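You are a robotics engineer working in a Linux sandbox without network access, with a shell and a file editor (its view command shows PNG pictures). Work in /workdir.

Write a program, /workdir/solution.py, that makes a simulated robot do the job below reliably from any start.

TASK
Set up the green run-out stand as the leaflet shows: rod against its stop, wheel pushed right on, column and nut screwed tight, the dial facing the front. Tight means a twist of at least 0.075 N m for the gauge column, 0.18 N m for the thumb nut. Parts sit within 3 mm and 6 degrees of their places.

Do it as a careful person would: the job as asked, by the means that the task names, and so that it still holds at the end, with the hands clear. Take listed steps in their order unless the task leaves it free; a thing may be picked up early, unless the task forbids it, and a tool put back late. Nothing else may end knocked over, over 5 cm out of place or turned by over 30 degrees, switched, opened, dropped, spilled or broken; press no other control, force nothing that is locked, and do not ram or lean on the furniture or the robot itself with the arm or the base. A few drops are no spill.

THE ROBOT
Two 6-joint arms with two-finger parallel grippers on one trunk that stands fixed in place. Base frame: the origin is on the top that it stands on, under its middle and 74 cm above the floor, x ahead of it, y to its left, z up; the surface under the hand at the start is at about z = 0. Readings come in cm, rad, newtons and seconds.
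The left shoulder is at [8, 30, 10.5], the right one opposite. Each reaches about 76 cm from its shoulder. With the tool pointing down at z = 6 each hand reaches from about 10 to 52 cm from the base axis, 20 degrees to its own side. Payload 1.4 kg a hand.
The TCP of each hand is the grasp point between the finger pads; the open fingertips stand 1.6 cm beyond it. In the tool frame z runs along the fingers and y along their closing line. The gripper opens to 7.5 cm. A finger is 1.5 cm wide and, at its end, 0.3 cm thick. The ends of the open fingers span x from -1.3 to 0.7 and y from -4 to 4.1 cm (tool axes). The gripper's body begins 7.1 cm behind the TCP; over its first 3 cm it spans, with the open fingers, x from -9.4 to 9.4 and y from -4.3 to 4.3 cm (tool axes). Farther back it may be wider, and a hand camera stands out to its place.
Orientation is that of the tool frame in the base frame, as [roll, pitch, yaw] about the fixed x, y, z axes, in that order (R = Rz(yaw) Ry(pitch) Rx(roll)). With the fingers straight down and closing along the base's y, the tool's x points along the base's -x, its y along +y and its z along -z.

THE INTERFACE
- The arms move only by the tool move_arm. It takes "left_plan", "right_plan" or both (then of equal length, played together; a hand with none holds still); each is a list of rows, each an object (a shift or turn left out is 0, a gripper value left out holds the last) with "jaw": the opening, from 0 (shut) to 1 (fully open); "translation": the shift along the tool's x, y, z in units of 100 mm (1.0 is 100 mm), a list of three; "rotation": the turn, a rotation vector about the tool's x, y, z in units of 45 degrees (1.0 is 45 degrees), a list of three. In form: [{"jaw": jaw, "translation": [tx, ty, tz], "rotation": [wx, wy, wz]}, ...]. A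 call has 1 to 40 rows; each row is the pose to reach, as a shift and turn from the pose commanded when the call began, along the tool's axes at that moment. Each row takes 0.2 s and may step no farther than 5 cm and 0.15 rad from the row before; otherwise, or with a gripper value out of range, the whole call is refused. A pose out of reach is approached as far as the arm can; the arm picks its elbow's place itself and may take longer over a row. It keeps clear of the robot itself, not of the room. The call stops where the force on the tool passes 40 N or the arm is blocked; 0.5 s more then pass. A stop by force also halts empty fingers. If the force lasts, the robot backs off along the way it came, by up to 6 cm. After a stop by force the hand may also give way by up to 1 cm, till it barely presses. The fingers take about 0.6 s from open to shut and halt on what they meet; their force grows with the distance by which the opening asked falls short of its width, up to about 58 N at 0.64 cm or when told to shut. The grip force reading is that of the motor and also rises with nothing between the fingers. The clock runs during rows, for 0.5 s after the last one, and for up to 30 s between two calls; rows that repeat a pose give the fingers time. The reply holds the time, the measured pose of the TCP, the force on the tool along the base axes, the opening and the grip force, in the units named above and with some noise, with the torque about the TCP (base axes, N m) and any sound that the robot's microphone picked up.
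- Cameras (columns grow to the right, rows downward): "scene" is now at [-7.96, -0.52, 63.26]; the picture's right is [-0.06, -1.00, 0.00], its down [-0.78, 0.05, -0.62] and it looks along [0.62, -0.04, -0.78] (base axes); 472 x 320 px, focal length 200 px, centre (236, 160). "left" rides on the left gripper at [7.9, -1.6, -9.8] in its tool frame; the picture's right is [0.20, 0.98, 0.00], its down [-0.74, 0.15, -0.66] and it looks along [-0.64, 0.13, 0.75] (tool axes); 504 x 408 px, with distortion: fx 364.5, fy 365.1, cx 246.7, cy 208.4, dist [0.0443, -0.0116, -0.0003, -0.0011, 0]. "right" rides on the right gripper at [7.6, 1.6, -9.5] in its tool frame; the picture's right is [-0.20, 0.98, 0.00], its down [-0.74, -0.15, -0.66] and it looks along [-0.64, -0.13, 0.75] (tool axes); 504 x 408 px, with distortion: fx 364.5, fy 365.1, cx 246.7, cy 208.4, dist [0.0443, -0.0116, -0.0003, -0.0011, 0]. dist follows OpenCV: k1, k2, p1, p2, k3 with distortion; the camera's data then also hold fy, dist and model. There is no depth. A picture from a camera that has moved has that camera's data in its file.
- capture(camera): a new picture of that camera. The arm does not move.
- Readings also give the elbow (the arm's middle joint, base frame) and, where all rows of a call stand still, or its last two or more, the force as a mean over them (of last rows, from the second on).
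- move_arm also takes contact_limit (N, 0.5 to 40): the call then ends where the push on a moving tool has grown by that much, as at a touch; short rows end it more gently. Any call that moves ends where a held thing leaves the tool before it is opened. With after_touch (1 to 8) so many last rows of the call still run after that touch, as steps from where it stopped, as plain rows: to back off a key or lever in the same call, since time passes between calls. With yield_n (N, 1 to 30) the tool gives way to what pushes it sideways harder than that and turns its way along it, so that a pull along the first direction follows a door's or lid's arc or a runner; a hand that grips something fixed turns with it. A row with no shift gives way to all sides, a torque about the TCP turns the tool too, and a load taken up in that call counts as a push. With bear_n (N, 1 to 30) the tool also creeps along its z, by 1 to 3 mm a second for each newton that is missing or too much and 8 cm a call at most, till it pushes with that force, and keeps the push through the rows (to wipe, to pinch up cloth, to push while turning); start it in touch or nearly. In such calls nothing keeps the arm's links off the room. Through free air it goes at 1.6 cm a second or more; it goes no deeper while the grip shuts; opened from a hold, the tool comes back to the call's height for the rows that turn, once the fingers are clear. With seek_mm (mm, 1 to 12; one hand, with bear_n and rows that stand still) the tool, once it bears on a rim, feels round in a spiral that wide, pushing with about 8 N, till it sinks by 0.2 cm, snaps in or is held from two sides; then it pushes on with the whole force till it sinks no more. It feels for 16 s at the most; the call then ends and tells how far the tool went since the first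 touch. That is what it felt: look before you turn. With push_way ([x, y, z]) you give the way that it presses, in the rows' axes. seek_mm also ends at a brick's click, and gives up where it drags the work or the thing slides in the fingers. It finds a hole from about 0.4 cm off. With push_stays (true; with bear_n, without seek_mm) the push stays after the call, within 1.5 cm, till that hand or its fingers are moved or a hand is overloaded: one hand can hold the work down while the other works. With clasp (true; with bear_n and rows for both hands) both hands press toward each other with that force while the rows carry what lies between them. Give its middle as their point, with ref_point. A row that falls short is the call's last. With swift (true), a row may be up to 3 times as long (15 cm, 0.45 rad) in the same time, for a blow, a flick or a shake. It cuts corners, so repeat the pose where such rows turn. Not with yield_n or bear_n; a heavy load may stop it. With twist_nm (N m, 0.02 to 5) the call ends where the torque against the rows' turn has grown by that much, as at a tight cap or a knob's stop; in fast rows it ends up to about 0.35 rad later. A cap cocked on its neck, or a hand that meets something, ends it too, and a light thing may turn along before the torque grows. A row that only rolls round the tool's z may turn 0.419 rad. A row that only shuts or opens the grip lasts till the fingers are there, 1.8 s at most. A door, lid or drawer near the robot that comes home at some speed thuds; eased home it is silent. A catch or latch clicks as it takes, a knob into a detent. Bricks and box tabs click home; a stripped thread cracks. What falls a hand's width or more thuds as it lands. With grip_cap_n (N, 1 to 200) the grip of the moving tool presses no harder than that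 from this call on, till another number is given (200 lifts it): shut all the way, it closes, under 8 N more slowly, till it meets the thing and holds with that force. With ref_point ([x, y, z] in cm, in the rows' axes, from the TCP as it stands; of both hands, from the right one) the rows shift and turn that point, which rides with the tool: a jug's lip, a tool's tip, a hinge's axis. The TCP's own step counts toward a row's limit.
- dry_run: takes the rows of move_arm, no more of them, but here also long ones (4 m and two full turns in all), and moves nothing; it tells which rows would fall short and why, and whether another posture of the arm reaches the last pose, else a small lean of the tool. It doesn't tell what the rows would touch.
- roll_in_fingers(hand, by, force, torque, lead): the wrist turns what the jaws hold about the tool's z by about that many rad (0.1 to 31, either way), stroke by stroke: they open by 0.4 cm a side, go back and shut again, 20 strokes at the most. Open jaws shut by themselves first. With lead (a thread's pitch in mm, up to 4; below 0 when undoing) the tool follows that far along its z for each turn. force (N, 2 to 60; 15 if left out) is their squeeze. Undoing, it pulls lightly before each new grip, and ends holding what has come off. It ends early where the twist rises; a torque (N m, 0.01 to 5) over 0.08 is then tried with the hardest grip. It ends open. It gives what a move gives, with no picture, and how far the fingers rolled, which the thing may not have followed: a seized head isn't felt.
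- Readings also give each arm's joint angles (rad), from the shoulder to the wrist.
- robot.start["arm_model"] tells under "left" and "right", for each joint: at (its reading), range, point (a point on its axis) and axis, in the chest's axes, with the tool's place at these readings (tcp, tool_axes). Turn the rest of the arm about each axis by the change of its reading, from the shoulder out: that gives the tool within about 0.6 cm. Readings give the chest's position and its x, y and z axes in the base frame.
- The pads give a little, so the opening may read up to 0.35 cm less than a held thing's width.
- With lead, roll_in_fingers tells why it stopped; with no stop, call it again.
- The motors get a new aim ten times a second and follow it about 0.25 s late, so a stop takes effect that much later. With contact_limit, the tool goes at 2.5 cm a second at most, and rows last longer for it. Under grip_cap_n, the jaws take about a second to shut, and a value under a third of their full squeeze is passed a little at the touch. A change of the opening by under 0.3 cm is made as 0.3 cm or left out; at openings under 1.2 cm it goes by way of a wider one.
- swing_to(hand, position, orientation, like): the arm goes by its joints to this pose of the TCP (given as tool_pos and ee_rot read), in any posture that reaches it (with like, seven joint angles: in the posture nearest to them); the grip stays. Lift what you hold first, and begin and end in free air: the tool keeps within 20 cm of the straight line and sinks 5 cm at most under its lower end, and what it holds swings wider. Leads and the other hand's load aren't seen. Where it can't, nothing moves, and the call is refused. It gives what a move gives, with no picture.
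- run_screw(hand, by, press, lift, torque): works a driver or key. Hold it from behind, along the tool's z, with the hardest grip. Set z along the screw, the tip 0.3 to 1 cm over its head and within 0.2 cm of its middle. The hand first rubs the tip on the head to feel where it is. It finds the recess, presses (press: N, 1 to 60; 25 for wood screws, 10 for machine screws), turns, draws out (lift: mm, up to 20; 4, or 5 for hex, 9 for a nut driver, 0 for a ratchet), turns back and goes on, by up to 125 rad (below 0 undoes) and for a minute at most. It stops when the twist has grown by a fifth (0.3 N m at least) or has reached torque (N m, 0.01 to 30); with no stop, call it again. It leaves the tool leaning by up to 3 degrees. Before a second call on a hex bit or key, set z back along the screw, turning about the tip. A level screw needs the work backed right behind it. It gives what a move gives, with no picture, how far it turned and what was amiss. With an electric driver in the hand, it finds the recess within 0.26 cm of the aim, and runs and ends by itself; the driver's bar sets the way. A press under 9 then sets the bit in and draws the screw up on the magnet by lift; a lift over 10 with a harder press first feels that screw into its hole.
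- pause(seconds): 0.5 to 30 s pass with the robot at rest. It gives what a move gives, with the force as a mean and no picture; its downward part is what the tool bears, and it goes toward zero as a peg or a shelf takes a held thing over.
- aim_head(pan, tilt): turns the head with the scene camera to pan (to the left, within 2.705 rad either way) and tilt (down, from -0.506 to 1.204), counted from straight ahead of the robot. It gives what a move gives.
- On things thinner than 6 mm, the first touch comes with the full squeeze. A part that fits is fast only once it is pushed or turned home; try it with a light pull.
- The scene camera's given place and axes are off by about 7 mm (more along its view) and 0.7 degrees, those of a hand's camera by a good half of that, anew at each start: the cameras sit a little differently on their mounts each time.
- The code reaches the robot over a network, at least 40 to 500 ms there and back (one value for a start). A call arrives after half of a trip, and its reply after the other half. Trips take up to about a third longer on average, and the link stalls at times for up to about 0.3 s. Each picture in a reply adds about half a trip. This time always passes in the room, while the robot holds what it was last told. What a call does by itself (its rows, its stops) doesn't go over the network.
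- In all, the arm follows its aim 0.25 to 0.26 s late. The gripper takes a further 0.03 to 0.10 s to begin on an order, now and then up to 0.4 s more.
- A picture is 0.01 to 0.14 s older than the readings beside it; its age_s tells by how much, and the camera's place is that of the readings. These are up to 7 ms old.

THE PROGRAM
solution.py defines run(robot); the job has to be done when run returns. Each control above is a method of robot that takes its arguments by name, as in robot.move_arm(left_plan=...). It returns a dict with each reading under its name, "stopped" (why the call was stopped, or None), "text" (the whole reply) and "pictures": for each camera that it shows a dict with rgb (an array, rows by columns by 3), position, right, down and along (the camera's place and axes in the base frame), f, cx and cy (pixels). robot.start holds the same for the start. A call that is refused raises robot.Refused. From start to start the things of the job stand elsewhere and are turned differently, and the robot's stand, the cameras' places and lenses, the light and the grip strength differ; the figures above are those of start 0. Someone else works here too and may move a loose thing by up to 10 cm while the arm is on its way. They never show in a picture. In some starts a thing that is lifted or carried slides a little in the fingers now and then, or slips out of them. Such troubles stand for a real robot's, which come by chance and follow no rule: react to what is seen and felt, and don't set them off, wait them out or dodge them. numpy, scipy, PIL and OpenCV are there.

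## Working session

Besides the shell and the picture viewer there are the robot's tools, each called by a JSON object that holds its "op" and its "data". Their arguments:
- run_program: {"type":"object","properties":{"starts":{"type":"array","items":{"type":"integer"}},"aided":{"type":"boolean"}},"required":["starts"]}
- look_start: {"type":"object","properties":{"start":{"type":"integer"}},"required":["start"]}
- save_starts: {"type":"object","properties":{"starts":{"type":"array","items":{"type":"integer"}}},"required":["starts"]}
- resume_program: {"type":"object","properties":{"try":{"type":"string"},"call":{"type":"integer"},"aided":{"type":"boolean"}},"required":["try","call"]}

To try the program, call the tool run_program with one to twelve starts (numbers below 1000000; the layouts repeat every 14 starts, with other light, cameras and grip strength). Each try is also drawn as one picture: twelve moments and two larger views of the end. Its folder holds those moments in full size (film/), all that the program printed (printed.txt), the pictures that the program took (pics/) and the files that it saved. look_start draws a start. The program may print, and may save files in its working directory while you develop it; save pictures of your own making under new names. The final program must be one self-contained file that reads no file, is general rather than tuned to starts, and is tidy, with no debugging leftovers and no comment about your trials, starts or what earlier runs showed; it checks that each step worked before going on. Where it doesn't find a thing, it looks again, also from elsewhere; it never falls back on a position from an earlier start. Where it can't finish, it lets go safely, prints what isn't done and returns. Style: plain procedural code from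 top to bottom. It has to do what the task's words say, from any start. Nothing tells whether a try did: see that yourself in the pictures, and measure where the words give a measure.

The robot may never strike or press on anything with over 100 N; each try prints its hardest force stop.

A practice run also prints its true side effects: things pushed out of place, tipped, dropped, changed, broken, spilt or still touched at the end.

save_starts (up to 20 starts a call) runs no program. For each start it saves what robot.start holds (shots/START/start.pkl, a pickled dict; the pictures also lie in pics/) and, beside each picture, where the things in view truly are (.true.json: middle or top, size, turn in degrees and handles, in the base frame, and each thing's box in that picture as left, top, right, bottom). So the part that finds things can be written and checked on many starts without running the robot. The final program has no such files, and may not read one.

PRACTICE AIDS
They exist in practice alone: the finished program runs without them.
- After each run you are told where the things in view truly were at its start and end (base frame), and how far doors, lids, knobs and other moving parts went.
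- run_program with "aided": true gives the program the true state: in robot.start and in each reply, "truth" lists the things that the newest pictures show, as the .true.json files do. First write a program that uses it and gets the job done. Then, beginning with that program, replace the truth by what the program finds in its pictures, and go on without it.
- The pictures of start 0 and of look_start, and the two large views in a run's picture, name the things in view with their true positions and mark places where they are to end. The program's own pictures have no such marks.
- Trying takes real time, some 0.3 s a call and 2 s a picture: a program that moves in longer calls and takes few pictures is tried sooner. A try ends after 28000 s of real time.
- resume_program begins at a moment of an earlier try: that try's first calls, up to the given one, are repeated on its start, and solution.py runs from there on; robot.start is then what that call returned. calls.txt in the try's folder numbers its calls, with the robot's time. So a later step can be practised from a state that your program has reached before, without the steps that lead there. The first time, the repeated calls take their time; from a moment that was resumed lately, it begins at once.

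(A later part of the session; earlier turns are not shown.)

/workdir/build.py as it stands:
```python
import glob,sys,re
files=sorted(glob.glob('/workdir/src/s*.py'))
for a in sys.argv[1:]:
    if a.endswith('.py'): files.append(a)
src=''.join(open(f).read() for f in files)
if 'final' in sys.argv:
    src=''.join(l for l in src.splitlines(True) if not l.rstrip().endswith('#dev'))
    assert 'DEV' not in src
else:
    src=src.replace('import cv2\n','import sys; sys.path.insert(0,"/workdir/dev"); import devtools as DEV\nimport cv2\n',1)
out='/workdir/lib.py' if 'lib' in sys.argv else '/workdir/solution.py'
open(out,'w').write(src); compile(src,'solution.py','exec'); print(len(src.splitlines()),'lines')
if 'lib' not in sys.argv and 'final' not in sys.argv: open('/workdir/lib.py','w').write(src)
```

{"op": "run_program", "data": {"starts": [102,105,100,103], "aided": true}}

```text
start 102: the program ran to its end; ended at 1083 s after 418 calls; force stops 0; side effects: none; picture: runs/057_start102/film.png
truly, at the start (base frame, cm): test rod middle [47.4, 11.9, 3.2], turned -101.0 degrees; leaflet middle [56.4, -28.6, 13.3], turned -88.0 degrees; cradle board middle [44.0, 12.5, 1.6], turned -101.0 degrees
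truly, at the end (base frame, cm): dowelled vee block middle [30.0, -30.5, 4.5], turned -90.0 degrees; dowelled vee block middle [30.0, -16.5, 4.5], turned 90.0 degrees; test rod middle [30.0, -22.8, 5.9], turned -90.0 degrees; turning wheel middle [30.0, -33.2, 5.8], turned 90.0 degrees; height sleeve middle [35.5, -68.2, 2.5], turned 5.0 degrees; gauge arm middle [9.0, -47.1, 0.7], turned -8.0 degrees; dial gauge middle [22.7, -63.5, 1.0], turned -20.0 degrees; gauge column middle [37.0, -23.5, 7.3], turned -67.0 degrees; thumb nut middle [19.5, -36.2, 0.8], turned -104.0 degrees; leaflet middle [56.4, -28.6, 13.3], turned -88.0 degrees; gauge board middle [43.0, -58.7, 2.8], turned -109.0 degrees
The stand is set up.

start 105: the program ran to its end; ended at 1018 s after 473 calls; force stops 0; side effects: none; picture: runs/057_start105/film.png
truly, at the start (base frame, cm): dowelled vee block middle [47.6, 9.9, 2.3], turned -155.0 degrees; dowelled vee block middle [14.5, 0.5, 2.3], turned 64.0 degrees; end stop middle [36.1, -34.3, 3.7], turned -80.0 degrees; test rod middle [32.2, 32.5, 3.2], turned -78.0 degrees; turning wheel middle [26.5, 27.1, 4.2], turned -78.0 degrees; height sleeve middle [29.5, -31.0, 2.5], turned -172.0 degrees; gauge arm middle [41.1, -20.3, 0.7], turned -81.0 degrees; dial gauge middle [37.3, -19.6, 2.4], turned 58.0 degrees; gauge column middle [14.2, -23.0, 0.9], turned -137.0 degrees; thumb nut middle [19.9, -7.2, 0.8], turned 99.0 degrees; gauge board middle [40.1, -33.7, 2.8], turned -80.0 degrees; cradle board middle [28.8, 31.7, 1.6], turned -78.0 degrees; leaflet middle [62.2, 1.4, 13.3], turned -90.0 degrees
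truly, at the end (base frame, cm): dowelled vee block middle [30.0, -5.5, 4.5], turned 90.0 degrees; dowelled vee block middle [30.0, 8.5, 4.5], turned 90.0 degrees; end stop middle [30.0, 15.0, 4.9], turned 40.0 degrees; test rod middle [30.0, 2.2, 5.9], turned -90.0 degrees; turning wheel middle [30.0, -8.2, 5.8], turned -90.0 degrees; height sleeve middle [29.5, -31.0, 2.5], turned -172.0 degrees; gauge arm middle [41.1, -20.3, 0.7], turned -81.0 degrees; dial gauge middle [37.3, -19.6, 2.4], turned 58.0 degrees; gauge column middle [37.0, 1.5, 7.3], turned -84.0 degrees; thumb nut middle [19.9, -7.2, 0.8], turned 99.0 degrees; cradle board middle [28.7, 31.7, 1.6], turned -78.0 degrees; gauge board middle [39.9, -33.7, 2.8], turned -80.0 degrees
Trying again: the second vee is not where it was.
The stand is set up.

start 100: the program ran to its end; ended at 974 s after 424 calls; force stops 0; side effects: none; picture: runs/057_start100/film.png
truly, at the start (base frame, cm): dowelled vee block middle [54.0, 42.7, 2.3], turned 150.0 degrees; dowelled vee block middle [15.8, 49.3, 2.3], turned 4.0 degrees; end stop middle [29.2, -22.0, 3.7], turned -86.0 degrees; test rod middle [39.3, 44.8, 3.2], turned -83.0 degrees; turning wheel middle [33.2, 40.0, 4.2], turned -83.0 degrees; height sleeve middle [31.0, -30.1, 2.5], turned -89.0 degrees; gauge arm middle [43.1, -0.8, 0.7], turned -1.0 degrees; dial gauge middle [37.8, -12.3, 1.0], turned -136.0 degrees; gauge column middle [12.0, -6.7, 0.9], turned 172.0 degrees; thumb nut middle [22.3, -15.1, 0.8], turned -105.0 degrees; gauge board middle [33.2, -21.7, 2.8], turned -86.0 degrees; cradle board middle [35.9, 44.4, 1.6], turned -83.0 degrees; leaflet middle [56.9, 10.6, 13.3], turned -90.0 degrees
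truly, at the end (base frame, cm): dowelled vee block middle [25.0, 4.5, 4.5], turned 90.0 degrees; dowelled vee block middle [25.0, 18.5, 4.5], turned -90.0 degrees; end stop middle [25.0, 25.0, 4.9], turned 33.0 degrees; test rod middle [25.0, 12.2, 5.9], turned -90.0 degrees; turning wheel middle [25.0, 1.8, 5.8], turned -90.0 degrees; height sleeve middle [31.0, -30.1, 2.5], turned -89.0 degrees; gauge arm middle [43.1, -0.8, 0.7], turned -1.0 degrees; dial gauge middle [37.8, -12.3, 1.0], turned -136.0 degrees; gauge column middle [32.0, 11.5, 7.3], turned 89.0 degrees; thumb nut middle [22.3, -15.1, 0.8], turned -105.0 degrees; gauge board middle [33.2, -21.7, 2.8], turned -86.0 degrees; cradle board middle [35.9, 44.4, 1.6], turned -83.0 degrees; leaflet middle [56.9, 10.6, 13.3], turned -90.0 degrees
The stand is set up.

start 103: the program ran to its end; ended at 1289 s after 499 calls; force stops 0; side effects: none; picture: runs/057_start103/film.png
truly, at the start (base frame, cm): dowelled vee block middle [14.7, 16.8, 2.3], turned 3.0 degrees; dowelled vee block middle [18.5, 31.1, 2.3], turned -91.0 degrees; end stop middle [45.1, -21.8, 3.6], turned 141.0 degrees; test rod middle [40.9, 47.1, 3.2], turned -115.0 degrees; height sleeve middle [17.4, -0.7, 2.5], turned -92.0 degrees; gauge arm middle [37.2, -10.2, 0.7], turned 84.0 degrees; dial gauge middle [22.5, -30.9, 1.0], turned 59.0 degrees; gauge column middle [31.1, -19.8, 0.9], turned -64.0 degrees; thumb nut middle [19.3, -7.9, 0.8], turned -92.0 degrees; gauge board middle [47.1, -22.9, 2.8], turned -104.0 degrees; cradle board middle [37.7, 48.5, 1.6], turned -115.0 degrees; leaflet middle [60.0, 5.8, 13.3], turned -93.0 degrees
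truly, at the end (base frame, cm): dowelled vee block middle [30.0, 18.5, 4.5], turned -90.0 degrees; dowelled vee block middle [30.0, 4.5, 4.5], turned 90.0 degrees; end stop middle [30.0, 25.0, 4.9], turned 137.0 degrees; test rod middle [30.0, 12.2, 5.9], turned -90.0 degrees; turning wheel middle [30.0, 1.8, 5.8], turned 90.0 degrees; height sleeve middle [17.4, -0.7, 2.5], turned -92.0 degrees; gauge arm middle [37.2, -10.2, 0.7], turned 84.0 degrees; dial gauge middle [22.5, -30.9, 1.0], turned 59.0 degrees; gauge column middle [37.0, 11.5, 7.3], turned -39.0 degrees; thumb nut middle [19.3, -7.9, 0.8], turned -92.0 degrees; gauge board middle [47.0, -22.9, 2.8], turned -103.0 degrees; cradle board middle [37.8, 48.5, 1.6], turned -115.0 degrees; leaflet middle [60.0, 5.8, 13.3], turned -93.0 degrees
truly, parts that move: damper rod slides from 0 (shut) to 100 (open) mm: -0 at the start, -0 to -0 on the way, -0 at the end
The stand is set up.
```

```bash
cd /workdir; for s in 102 105 100 103; do echo == $s; grep -h " slide \|in place? stop\|in place? rod\|in place? wheel\|inserted\| press " runs/057_start$s/log.txt | cut -c1-150; grep -h " turn " runs/057_start$s/log.txt | tail -6 | cut -c1-170; done
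```

```text
== 102
[115 374s cpu90] inserted vee 0 0.873
[126 390s cpu90] inserted vee 1 -0.016
[160 472s cpu95] inserted second vee 0 -0.021
[172 504s cpu98] in place? stop 48.267 0.002
[195 557s cpu102] inserted stop 0 -0.032
[203 576s cpu104] in place? stop 0.047 0.002
[208 592s cpu105] in place? rod 38.827 0.184
[239 660s cpu108] inserted rod 0 -0.042
[240 661s cpu108] slide 0.5 [ 0.04  -0.544  0.079] [ 0.001 -0.003 -0.002]
[241 663s cpu108] slide 0.43 [ 0.04  -0.544  0.079] [ 0.001 -0.003 -0.002]
[242 664s cpu108] slide 0.36 [-0.016 -0.497  0.049] [ 0.    -0.001  0.001]
[243 666s cpu108] slide 0.29 [-0.015 -0.458  0.058] [ 0.    -0.001  0.001]
[244 668s cpu108] slide 0.22 [ 0.062 -0.371  0.075] [ 0.    -0.004  0.002]
[245 669s cpu108] slide 0.15 [ 0.024 -0.235  0.022] [0.001 0.002 0.002]
[246 671s cpu108] slide 0.08 [ 0.024 -0.235  0.022] [0.001 0.002 0.002]
[247 672s cpu108] slide 0.01 [ 0.035 -0.177  0.03 ] [0.001 0.002 0.002]
[248 674s cpu108] slide -0.06 [ 0.006 -0.081  0.016] [0.    0.002 0.002]
[249 676s cpu108] slide -0.13 [ 0.043 -0.032  0.004] [ 0.001  0.002 -0.001]
[250 677s cpu108] slide -0.2 [ 0.026  0.011 -0.035] [-0.003 -0.002 -0.001]
[258 700s cpu110] in place? stop 0.091 0.025
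[262 716s cpu111] in place? rod 0.023 0.002
[267 733s cpu112] in place? wheel 43.629 0.185
[290 791s cpu116] inserted wheel 0 -0.172
[298 813s cpu118] in place? stop 0.142 0.06
[302 824s cpu119] in place? wheel 0.043 0.013
[328 883s cpu124] inserted column 0 0.415
[400 1037s cpu125] turn 17.608 -1.7 twist 0.046 -0.026 0.007 -0.01 astray 0.195 0.065 1.09 [4.0, [2.2, 12.4]]
[406 1053s cpu125] turn 17.908 1.9 twist 0.087 0.014 0.011 0.04 astray 0.092 0.059 1.09 [-12.0, [2.2, 12.4]]
[407 1055s cpu125] turn 18.208 1.6 twist 0.097 0.022 0.011 0.08 astray 0.092 0.053 1.09 [-30.0, [2.2, 12.4]]
[408 1056s cpu125] turn 18.508 1.3 twist 0.144 0.065 0.017 0.1 astray 0.084 0.047 1.09 [-46.0, [2.2, 12.4]]
[409 1058s cpu125] turn 18.808 1.0 twist 0.233 0.154 0.027 0.16 astray 0.111 0.041 1.09 [-62.0, [2.2, 12.4]]
[410 1059s cpu125] turn 18.958 0.85 twist 0.337 0.258 0.037 0.27 astray 0.143 0.038 1.09 [-67.0, [2.2, 12.4]]
== 105
[124 322s cpu88] inserted vee 0 -0.022
[178 432s cpu106] inserted second vee 0 0.015
[190 461s cpu110] in place? stop 49.501 0.008
[213 509s cpu115] inserted stop 0 -0.06
[221 530s cpu117] in place? stop 0.027 0.009
[225 540s cpu118] in place? rod 30.557 0.216
[248 581s cpu122] inserted rod 0 -0.116
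[249 583s cpu122] slide 0.5 [ 0.051 -0.606  0.053] [ 0.002 -0.003  0.   ]
[250 584s cpu122] slide 0.43 [ 0.085 -0.527  0.043] [ 0.002 -0.001  0.004]
[251 585s cpu122] slide 0.36 [ 0.007 -0.565  0.013] [ 0.002  0.    -0.   ]
[252 586s cpu122] slide 0.29 [-0.016 -0.565 -0.002] [-0.    -0.002  0.   ]
[253 588s cpu122] slide 0.22 [ 0.037 -0.496 -0.002] [-0.    -0.002  0.002]
[254 589s cpu122] slide 0.15 [ 0.024 -0.416  0.032] [ 0.001 -0.004  0.003]
[255 590s cpu122] slide 0.08 [ 0.095 -0.373 -0.064] [-0.007  0.002 -0.003]
[256 592s cpu122] slide 0.01 [ 0.061 -0.212 -0.062] [-0.007  0.001 -0.003]
[257 593s cpu122] slide -0.06 [ 0.056 -0.191 -0.01 ] [-0.003 -0.    -0.005]
[258 594s cpu122] slide -0.13 [-0.05  -0.107 -0.024] [-0.002 -0.001  0.003]
[259 596s cpu122] slide -0.2 [ 0.005  0.011 -0.011] [-0.     0.006  0.002]
[267 614s cpu123] in place? stop 0.021 0.007
[271 620s cpu125] in place? rod 0.16 0.002
[275 629s cpu126] in place? wheel 35.607 0.204
[299 669s cpu131] inserted wheel 0 -0.216
[306 685s cpu132] in place? stop 0.098 0.052
[311 700s cpu134] in place? wheel 0.056 0.014
[369 822s cpu155] inserted column 0 0.4
[459 989s cpu156] turn 18.393 1.6 twist 0.03 -0.04 0.001 0.07 astray 0.13 0.034 1.09 [-53.0, [2.2, 12.4]]
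[460 990s cpu156] turn 18.693 1.3 twist 0.083 0.012 0.007 0.11 astray 0.162 0.028 1.09 [-70.0, [2.2, 12.4]]
[461 992s cpu156] turn 18.993 1.0 twist 0.161 0.09 0.016 0.16 astray 0.246 0.022 1.12 [-84.0, [2.2, 12.4]]
[462 993s cpu156] turn 19.293 0.7 twist 0.223 0.151 0.023 0.21 astray 0.239 0.016 1.09 [-84.0, [2.2, 12.4]]
[463 994s cpu156] turn 19.443 0.55 twist 0.16 0.086 0.013 0.21 astray 0.223 0.013 1.09 [-84.0, [2.2, 12.4]]
[464 995s cpu156] turn 19.743 0.25 twist 0.242 0.168 0.022 0.29 astray 0.144 0.007 1.09 [-84.0, [2.2, 12.4]]
== 100
[112 329s cpu104] inserted vee 0 -0.012
[146 400s cpu109] inserted second vee 0 0.005
[159 430s cpu113] in place? stop 47.049 0.01
[177 470s cpu117] inserted stop 0 -0.043
[185 489s cpu118] in place? stop 0.027 0.01
[190 507s cpu120] in place? rod 35.808 0.131
[213 549s cpu124] inserted rod 0 0.055
[214 550s cpu124] slide 0.5 [-0.035 -0.522  0.096] [ 0.    -0.002  0.002]
[215 552s cpu124] slide 0.43 [-0.013 -0.523  0.088] [ 0.001 -0.002  0.   ]
[216 553s cpu124] slide 0.36 [-0.003 -0.491  0.078] [ 0.001 -0.002  0.002]
[217 554s cpu124] slide 0.29 [ 0.046 -0.42   0.048] [-0.003 -0.003 -0.002]
[218 556s cpu124] slide 0.22 [ 0.046 -0.42   0.048] [-0.003 -0.003 -0.002]
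[219 557s cpu124] slide 0.15 [ 0.047 -0.389  0.038] [-0.003 -0.003 -0.002]
[220 558s cpu124] slide 0.08 [ 0.01  -0.275  0.025] [-0.004 -0.     0.002]
[221 560s cpu124] slide 0.01 [-0.001 -0.275  0.024] [-0.004 -0.     0.002]
[222 561s cpu124] slide -0.06 [ 0.01  -0.254  0.025] [-0.004 -0.     0.002]
[223 562s cpu124] slide -0.13 [ 0.013 -0.163  0.01 ] [-0.004 -0.002  0.   ]
[224 564s cpu124] slide -0.2 [ 0.013 -0.163  0.01 ] [-0.004 -0.002  0.   ]
[225 565s cpu124] slide -0.27 [ 0.036 -0.123  0.004] [-0.004 -0.003 -0.002]
[226 566s cpu124] slide -0.34 [ 0.036 -0.101  0.002] [-0.004 -0.002  0.   ]
[227 568s cpu124] slide -0.41 [ 0.036 -0.101  0.002] [-0.004 -0.002  0.   ]
[228 569s cpu124] slide -0.48 [0.049 0.002 0.035] [-0.004 -0.003  0.   ]
[236 587s cpu125] in place? stop 0.025 0.006
[240 594s cpu128] in place? rod 0.121 0.007
[244 605s cpu129] in place? wheel 39.18 0.12
[265 646s cpu134] inserted wheel 0 -0.217
[273 665s cpu136] in place? stop 0.156 0.052
[277 673s cpu138] in place? wheel 0.061 0.018
[332 801s cpu159] inserted column 0 0.414
[406 936s cpu159] turn 17.805 -1.9 twist 0.091 0.014 0.011 0.06 astray 0.198 0.06 1.12 [149.0, [2.2, 12.4]]
[407 937s cpu159] turn 18.105 -2.2 twist 0.061 -0.015 0.007 0.04 astray 0.178 0.054 1.12 [132.0, [2.2, 12.4]]
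[408 938s cpu159] turn 18.405 -2.5 twist 0.086 0.01 0.01 0.05 astray 0.226 0.048 1.12 [115.0, [2.2, 12.4]]
[409 940s cpu159] turn 18.505 -2.6 twist 0.127 0.05 0.015 0.09 astray 0.116 0.046 1.12 [110.0, [2.2, 12.4]]
[415 954s cpu159] turn 18.805 1.1 twist 0.196 0.119 0.023 0.13 astray 0.091 0.04 1.12 [95.0, [2.2, 12.4]]
[416 955s cpu159] turn 18.955 0.95 twist 0.205 0.128 0.02 0.21 astray 0.042 0.037 1.12 [89.0, [2.2, 12.4]]
== 103
[116 356s cpu102] inserted vee 0 -0.033
[147 436s cpu109] inserted second vee 0 0.039
[160 469s cpu111] in place? stop 49.029 0.009
[186 524s cpu115] inserted stop 0 -0.061
[194 546s cpu117] in place? stop 0.029 0.003
[263 762s cpu140] in place? rod 36.708 0.435
[289 815s cpu143] inserted rod 0 -0.188
[290 816s cpu143] slide 0.5 [-0.027 -0.565 -0.036] [-0.009  0.002  0.004]
[291 818s cpu143] slide 0.43 [-0.016 -0.51  -0.001] [-0.005  0.003  0.004]
[292 820s cpu143] slide 0.36 [ 0.018 -0.557  0.064] [-0.002 -0.001 -0.002]
[293 821s cpu143] slide 0.29 [ 0.085 -0.425  0.055] [-0.002 -0.001  0.001]
[294 823s cpu143] slide 0.22 [ 0.065 -0.456  0.045] [-0.002 -0.001  0.001]
[295 824s cpu143] slide 0.15 [ 0.045 -0.456  0.065] [-0.002 -0.003 -0.   ]
[296 826s cpu143] slide 0.08 [ 0.064 -0.468  0.003] [-0.004 -0.005  0.   ]
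[297 827s cpu143] slide 0.01 [ 0.011 -0.446  0.036] [-0.002 -0.005  0.002]
[298 829s cpu143] slide -0.06 [ 0.021 -0.333  0.039] [ 0.    -0.005  0.002]
[299 831s cpu143] slide -0.13 [ 0.052 -0.173  0.037] [-0.002 -0.001 -0.003]
[300 832s cpu143] slide -0.2 [ 0.072 -0.123  0.017] [-0.002 -0.001 -0.003]
[301 834s cpu143] slide -0.27 [ 0.052 -0.103  0.037] [-0.002 -0.001 -0.003]
[302 835s cpu143] slide -0.34 [ 0.052 -0.103  0.037] [-0.002 -0.001 -0.003]
[303 837s cpu143] slide -0.41 [ 0.103 -0.022  0.027] [-0.002 -0.001 -0.003]
[311 859s cpu144] in place? stop 0.027 0.004
[315 870s cpu145] in place? rod 0.019 0.007
[319 878s cpu146] in place? wheel 44.649 0.435
[340 929s cpu152] inserted wheel 0 -0.138
[348 949s cpu153] in place? stop 0.159 0.067
[352 960s cpu154] in place? wheel 0.087 0.016
[408 1091s cpu170] inserted column 0 0.382
[481 1244s cpu171] turn 17.6 -2.2 twist 0.021 -0.032 0.001 0.05 astray 0.027 0.032 1.1 [36.0, [2.2, 12.5]]
[482 1245s cpu171] turn 17.85 -2.45 twist 0.056 0.003 0.008 0.01 astray 0.041 0.027 1.1 [23.0, [2.2, 12.4]]
[488 1261s cpu171] turn 18.15 1.1 twist 0.05 -0.003 0.004 0.08 astray 0.184 0.021 1.1 [6.0, [2.2, 12.4]]
[489 1263s cpu171] turn 18.45 0.8 twist 0.026 -0.028 0.003 0.02 astray 0.142 0.015 1.1 [-11.0, [2.2, 12.4]]
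[490 1265s cpu171] turn 18.75 0.5 twist 0.162 0.108 0.016 0.16 astray 0.032 0.009 1.1 [-27.0, [2.2, 12.4]]
[491 1266s cpu171] turn 19.05 0.2 twist 0.274 0.221 0.024 0.35 astray 0.096 0.003 1.1 [-39.0, [2.2, 12.4]]
```

```bash
cd /workdir && python build.py final && cp solution.py tmp/final_v2.py && cp -r src tmp/src_057 && grep -n "DEV\|open(\|pickle\|truth\|#dev" solution.py; python -m pyflakes solution.py 2>/dev/null | head; awk 'length > 120 {print FILENAME": "FNR": "length}' solution.py | head; sed -n 1,30p solution.py
```

```text
2172 lines
165:    """How far the joints are from the nearest limit, as read and in truth, and the wrist from over the foot."""
"""Set up the run-out stand as its leaflet shows.

The hand cameras find the stand, and the stand then serves as the target that
calibrates both arms. Every part is found by matching its edges, picked up, measured
in the hand, steered onto its seat under both cameras and checked there.

Lengths are in cm. Poses are 4 x 4 matrices in the stand's frame: the origin is on
the table under the middle of the steel plate, x runs to the back, y to the left.
"""
import cv2
import numpy as np
from scipy.spatial import ConvexHull
from scipy.spatial.transform import Rotation

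cv2.setNumThreads(1)
X, Y, Z = np.eye(3)
SAME = np.eye(4)
SIDE = {"left": 1.0, "right": -1.0}
OTHER = {"left": "right", "right": "left"}
RANDOM = np.random.default_rng(0)


class Trouble(Exception):
    """A step did not go as planned."""


# ---------------------------------------------------------------- poses

def frame(axes=np.eye(3), place=(0, 0, 0)):
    axes, place = np.asarray(axes, float), np.asarray(place, float)
```

{"op": "run_program", "data": {"starts": [110,111,112,113]}}

```text
start 110: the program ran to its end; ended at 1646 s after 814 calls; force stops 0; side effects: none; picture: runs/058_start110/film.png
truly, at the start (base frame, cm): dowelled vee block middle [14.8, 57.6, 2.3], turned -127.0 degrees; dowelled vee block middle [27.6, 53.7, 2.3], turned 59.0 degrees; end stop middle [42.5, -5.3, 3.7], turned -98.0 degrees; test rod middle [42.1, 58.5, 3.2], turned -89.0 degrees; turning wheel middle [35.5, 54.4, 4.2], turned -89.0 degrees; height sleeve middle [29.1, 4.9, 2.5], turned -88.0 degrees; gauge arm middle [14.5, 16.8, 0.7], turned -152.0 degrees; dial gauge middle [11.6, -3.3, 1.0], turned -67.0 degrees; gauge column middle [20.4, -0.8, 0.9], turned -162.0 degrees; thumb nut middle [38.7, 4.1, 0.8], turned -75.0 degrees; cradle board middle [38.6, 58.4, 1.6], turned -89.0 degrees; gauge board middle [46.5, -5.8, 2.8], turned -98.0 degrees
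truly, at the end (base frame, cm): dowelled vee block middle [30.0, 33.5, 4.5], turned 90.0 degrees; dowelled vee block middle [30.0, 19.5, 4.5], turned 90.0 degrees; end stop middle [30.0, 40.0, 4.9], turned 18.0 degrees; test rod middle [30.0, 27.2, 5.9], turned -90.0 degrees; turning wheel middle [30.0, 16.8, 5.8], turned 90.0 degrees; height sleeve middle [37.0, 26.5, 6.9], turned -73.0 degrees; gauge arm middle [35.9, 26.5, 10.1], turned -90.0 degrees; dial gauge middle [30.0, 26.5, 12.0], turned -90.0 degrees; gauge column middle [37.0, 26.5, 7.3], turned 24.0 degrees; thumb nut middle [37.0, 26.5, 11.6], turned -54.0 degrees; leaflet middle [57.8, 22.0, 13.3], turned -92.0 degrees; cradle board middle [38.6, 58.4, 1.6], turned -89.0 degrees; gauge board middle [46.5, -5.8, 2.8], turned -98.0 degrees
The stand is set up.

start 111: the program ran to its end; ended at 1666 s after 803 calls; force stops 0; side effects: none; picture: runs/058_start111/film.png
truly, at the start (base frame, cm): end stop middle [35.4, -33.0, 3.7], turned -99.0 degrees; test rod middle [39.8, 31.9, 3.2], turned -61.0 degrees; turning wheel middle [36.0, 25.2, 4.2], turned -61.0 degrees; gauge board middle [39.3, -33.6, 2.8], turned -99.0 degrees; cradle board middle [36.8, 30.2, 1.6], turned -61.0 degrees; leaflet middle [60.0, -14.8, 13.3], turned -85.0 degrees
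truly, at the end (base frame, cm): dowelled vee block middle [30.0, -10.5, 4.5], turned -90.0 degrees; dowelled vee block middle [30.0, 3.5, 4.5], turned 90.0 degrees; end stop middle [30.0, 10.0, 4.9], turned -79.0 degrees; test rod middle [30.0, -2.8, 5.9], turned -90.0 degrees; gauge arm middle [36.0, -3.5, 10.1], turned -90.0 degrees; dial gauge middle [30.0, -3.5, 12.0], turned -89.0 degrees; gauge column middle [37.0, -3.5, 7.3], turned 6.0 degrees; cradle board middle [36.8, 30.2, 1.6], turned -61.0 degrees; leaflet middle [60.0, -14.8, 13.3], turned -85.0 degrees
Trying again: the sleeve is not where it was.
The stand is set up.

start 112: the program ran to its end; ended at 1858 s after 904 calls; force stops 0; side effects: none; picture: runs/058_start112/film.png
truly, at the start (base frame, cm): dowelled vee block middle [16.1, 18.8, 2.3], turned 64.0 degrees; dowelled vee block middle [27.0, 30.6, 2.3], turned 95.0 degrees; end stop middle [38.2, -38.0, 3.7], turned -84.0 degrees; test rod middle [44.4, 32.6, 3.2], turned -79.0 degrees; turning wheel middle [38.5, 27.4, 4.2], turned -79.0 degrees; height sleeve middle [47.4, -17.2, 2.5], turned -88.0 degrees; gauge arm middle [43.7, -28.8, 0.7], turned -90.0 degrees; dial gauge middle [40.0, -13.8, 3.2], turned -112.0 degrees; gauge column middle [16.2, -24.1, 0.9], turned -147.0 degrees; thumb nut middle [29.5, -28.2, 0.8], turned 48.0 degrees; cradle board middle [40.9, 31.9, 1.6], turned -79.0 degrees; gauge board middle [42.2, -37.6, 2.8], turned -84.0 degrees; leaflet middle [62.4, 2.1, 13.3], turned -90.0 degrees
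truly, at the end (base frame, cm): dowelled vee block middle [30.0, 3.5, 4.5], turned -90.0 degrees; dowelled vee block middle [30.0, -10.5, 4.5], turned 90.0 degrees; end stop middle [30.0, 10.0, 4.9], turned 34.0 degrees; test rod middle [30.0, -2.8, 5.9], turned -90.0 degrees; turning wheel middle [30.0, -13.2, 5.9], turned -90.0 degrees; gauge arm middle [36.0, -3.5, 10.1], turned -90.0 degrees; dial gauge middle [30.1, -3.4, 12.0], turned -91.0 degrees; thumb nut middle [37.0, -3.5, 11.6], turned -22.0 degrees; gauge board middle [42.0, -37.6, 2.8], turned -84.0 degrees; cradle board middle [41.0, 32.0, 1.6], turned -79.0 degrees
Trying again: the left arm finds no free way.
Trying again: the left arm finds no free way.
The stand is set up.

start 113: the program ran to its end; ended at 1765 s after 897 calls; force stops 0; side effects: none; picture: runs/058_start113/film.png
truly, at the start (base frame, cm): end stop middle [41.6, -22.6, 3.7], turned -122.0 degrees; test rod middle [43.2, 38.0, 3.2], turned -101.0 degrees; turning wheel middle [35.8, 35.4, 4.2], turned -101.0 degrees; dial gauge middle [51.4, -35.6, 2.6], turned 23.0 degrees; gauge board middle [44.9, -24.7, 2.8], turned -122.0 degrees; cradle board middle [39.8, 38.7, 1.6], turned -101.0 degrees; leaflet middle [61.4, 11.0, 13.3], turned -89.0 degrees
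truly, at the end (base frame, cm): dowelled vee block middle [30.0, 13.5, 4.5], turned 90.0 degrees; dowelled vee block middle [30.0, -0.5, 4.5], turned -90.0 degrees; end stop middle [30.0, 20.0, 4.9], turned -123.0 degrees; test rod middle [30.0, 7.2, 5.9], turned -90.0 degrees; turning wheel middle [29.9, -3.2, 5.8], turned 90.0 degrees; height sleeve middle [37.0, 6.5, 6.9], turned -103.0 degrees; gauge arm middle [36.0, 6.4, 10.1], turned -89.0 degrees; dial gauge middle [30.1, 6.3, 12.0], turned -89.0 degrees; gauge column middle [37.0, 6.5, 7.3], turned -27.0 degrees; thumb nut middle [37.0, 6.5, 11.6], turned -88.0 degrees; gauge board middle [44.9, -24.7, 2.8], turned -121.0 degrees; cradle board middle [39.7, 38.7, 1.6], turned -101.0 degrees; leaflet middle [61.4, 11.0, 13.3], turned -89.0 degrees
Trying again: the arm has slipped out of the fingers.
The stand is set up.
```

```bash
cd /workdir; cat tmp/last.py; ls runs/058_start111/film | tail -5; ls runs/058_start111/pics | tail -8
```

```text
import sys, glob, os
from PIL import Image, ImageDraw
run=sys.argv[1]; n=int(sys.argv[2]) if len(sys.argv)>2 else 9
fs=sorted(glob.glob(f'runs/{run}/pics/*.png'), key=lambda f:int(os.path.basename(f).split('_')[0]))[-n:]
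cols=3; W,H=504,408
im=Image.new('RGB',(cols*W,((len(fs)+cols-1)//cols)*H))
for i,f in enumerate(fs):
    p=Image.open(f).convert('RGB'); ImageDraw.Draw(p).text((4,4),os.path.basename(f),fill=(255,255,0))
    im.paste(p,((i%cols)*W,(i//cols)*H))
im.save('tmp/a.png')
07_821s.png
08_1015s.png
09_1187s.png
10_1473s.png
11_1666s.png
854_left.json
854_left.png
856_left.json
856_left.png
859_right.json
859_right.png
861_right.json
861_right.png
```

View /workdir/runs/058_start111/film.png

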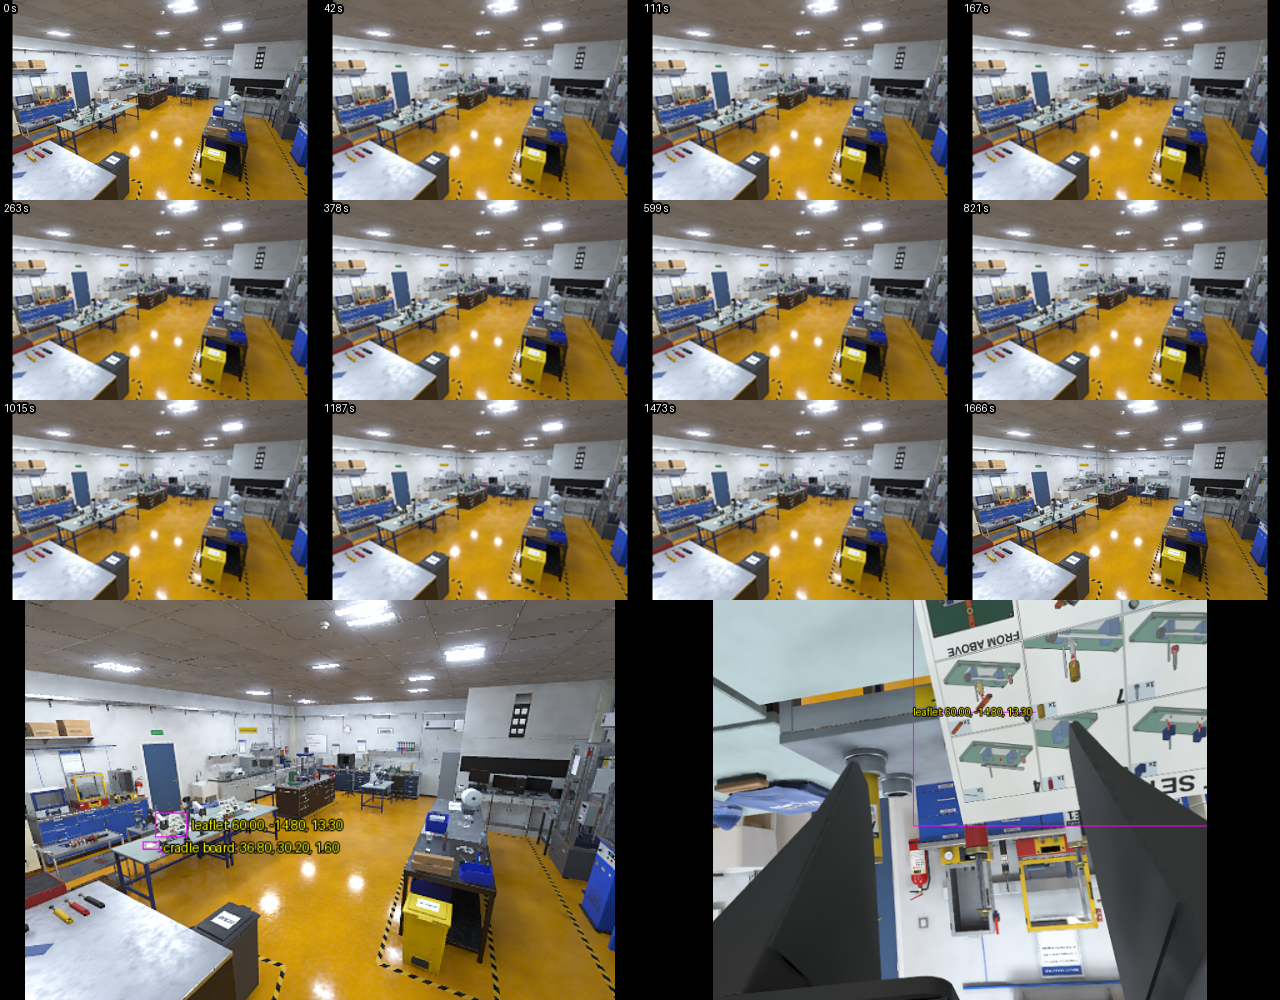

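```bash
cd /workdir && python tmp/last.py 058_start111 6 && cp tmp/a.png tmp/a111.png && python tmp/last.py 058_start112 6 && cp tmp/a.png tmp/a112.png && python tmp/last.py 058_start113 6 && cp tmp/a.png tmp/a113.png
```

```text
(no output)
```

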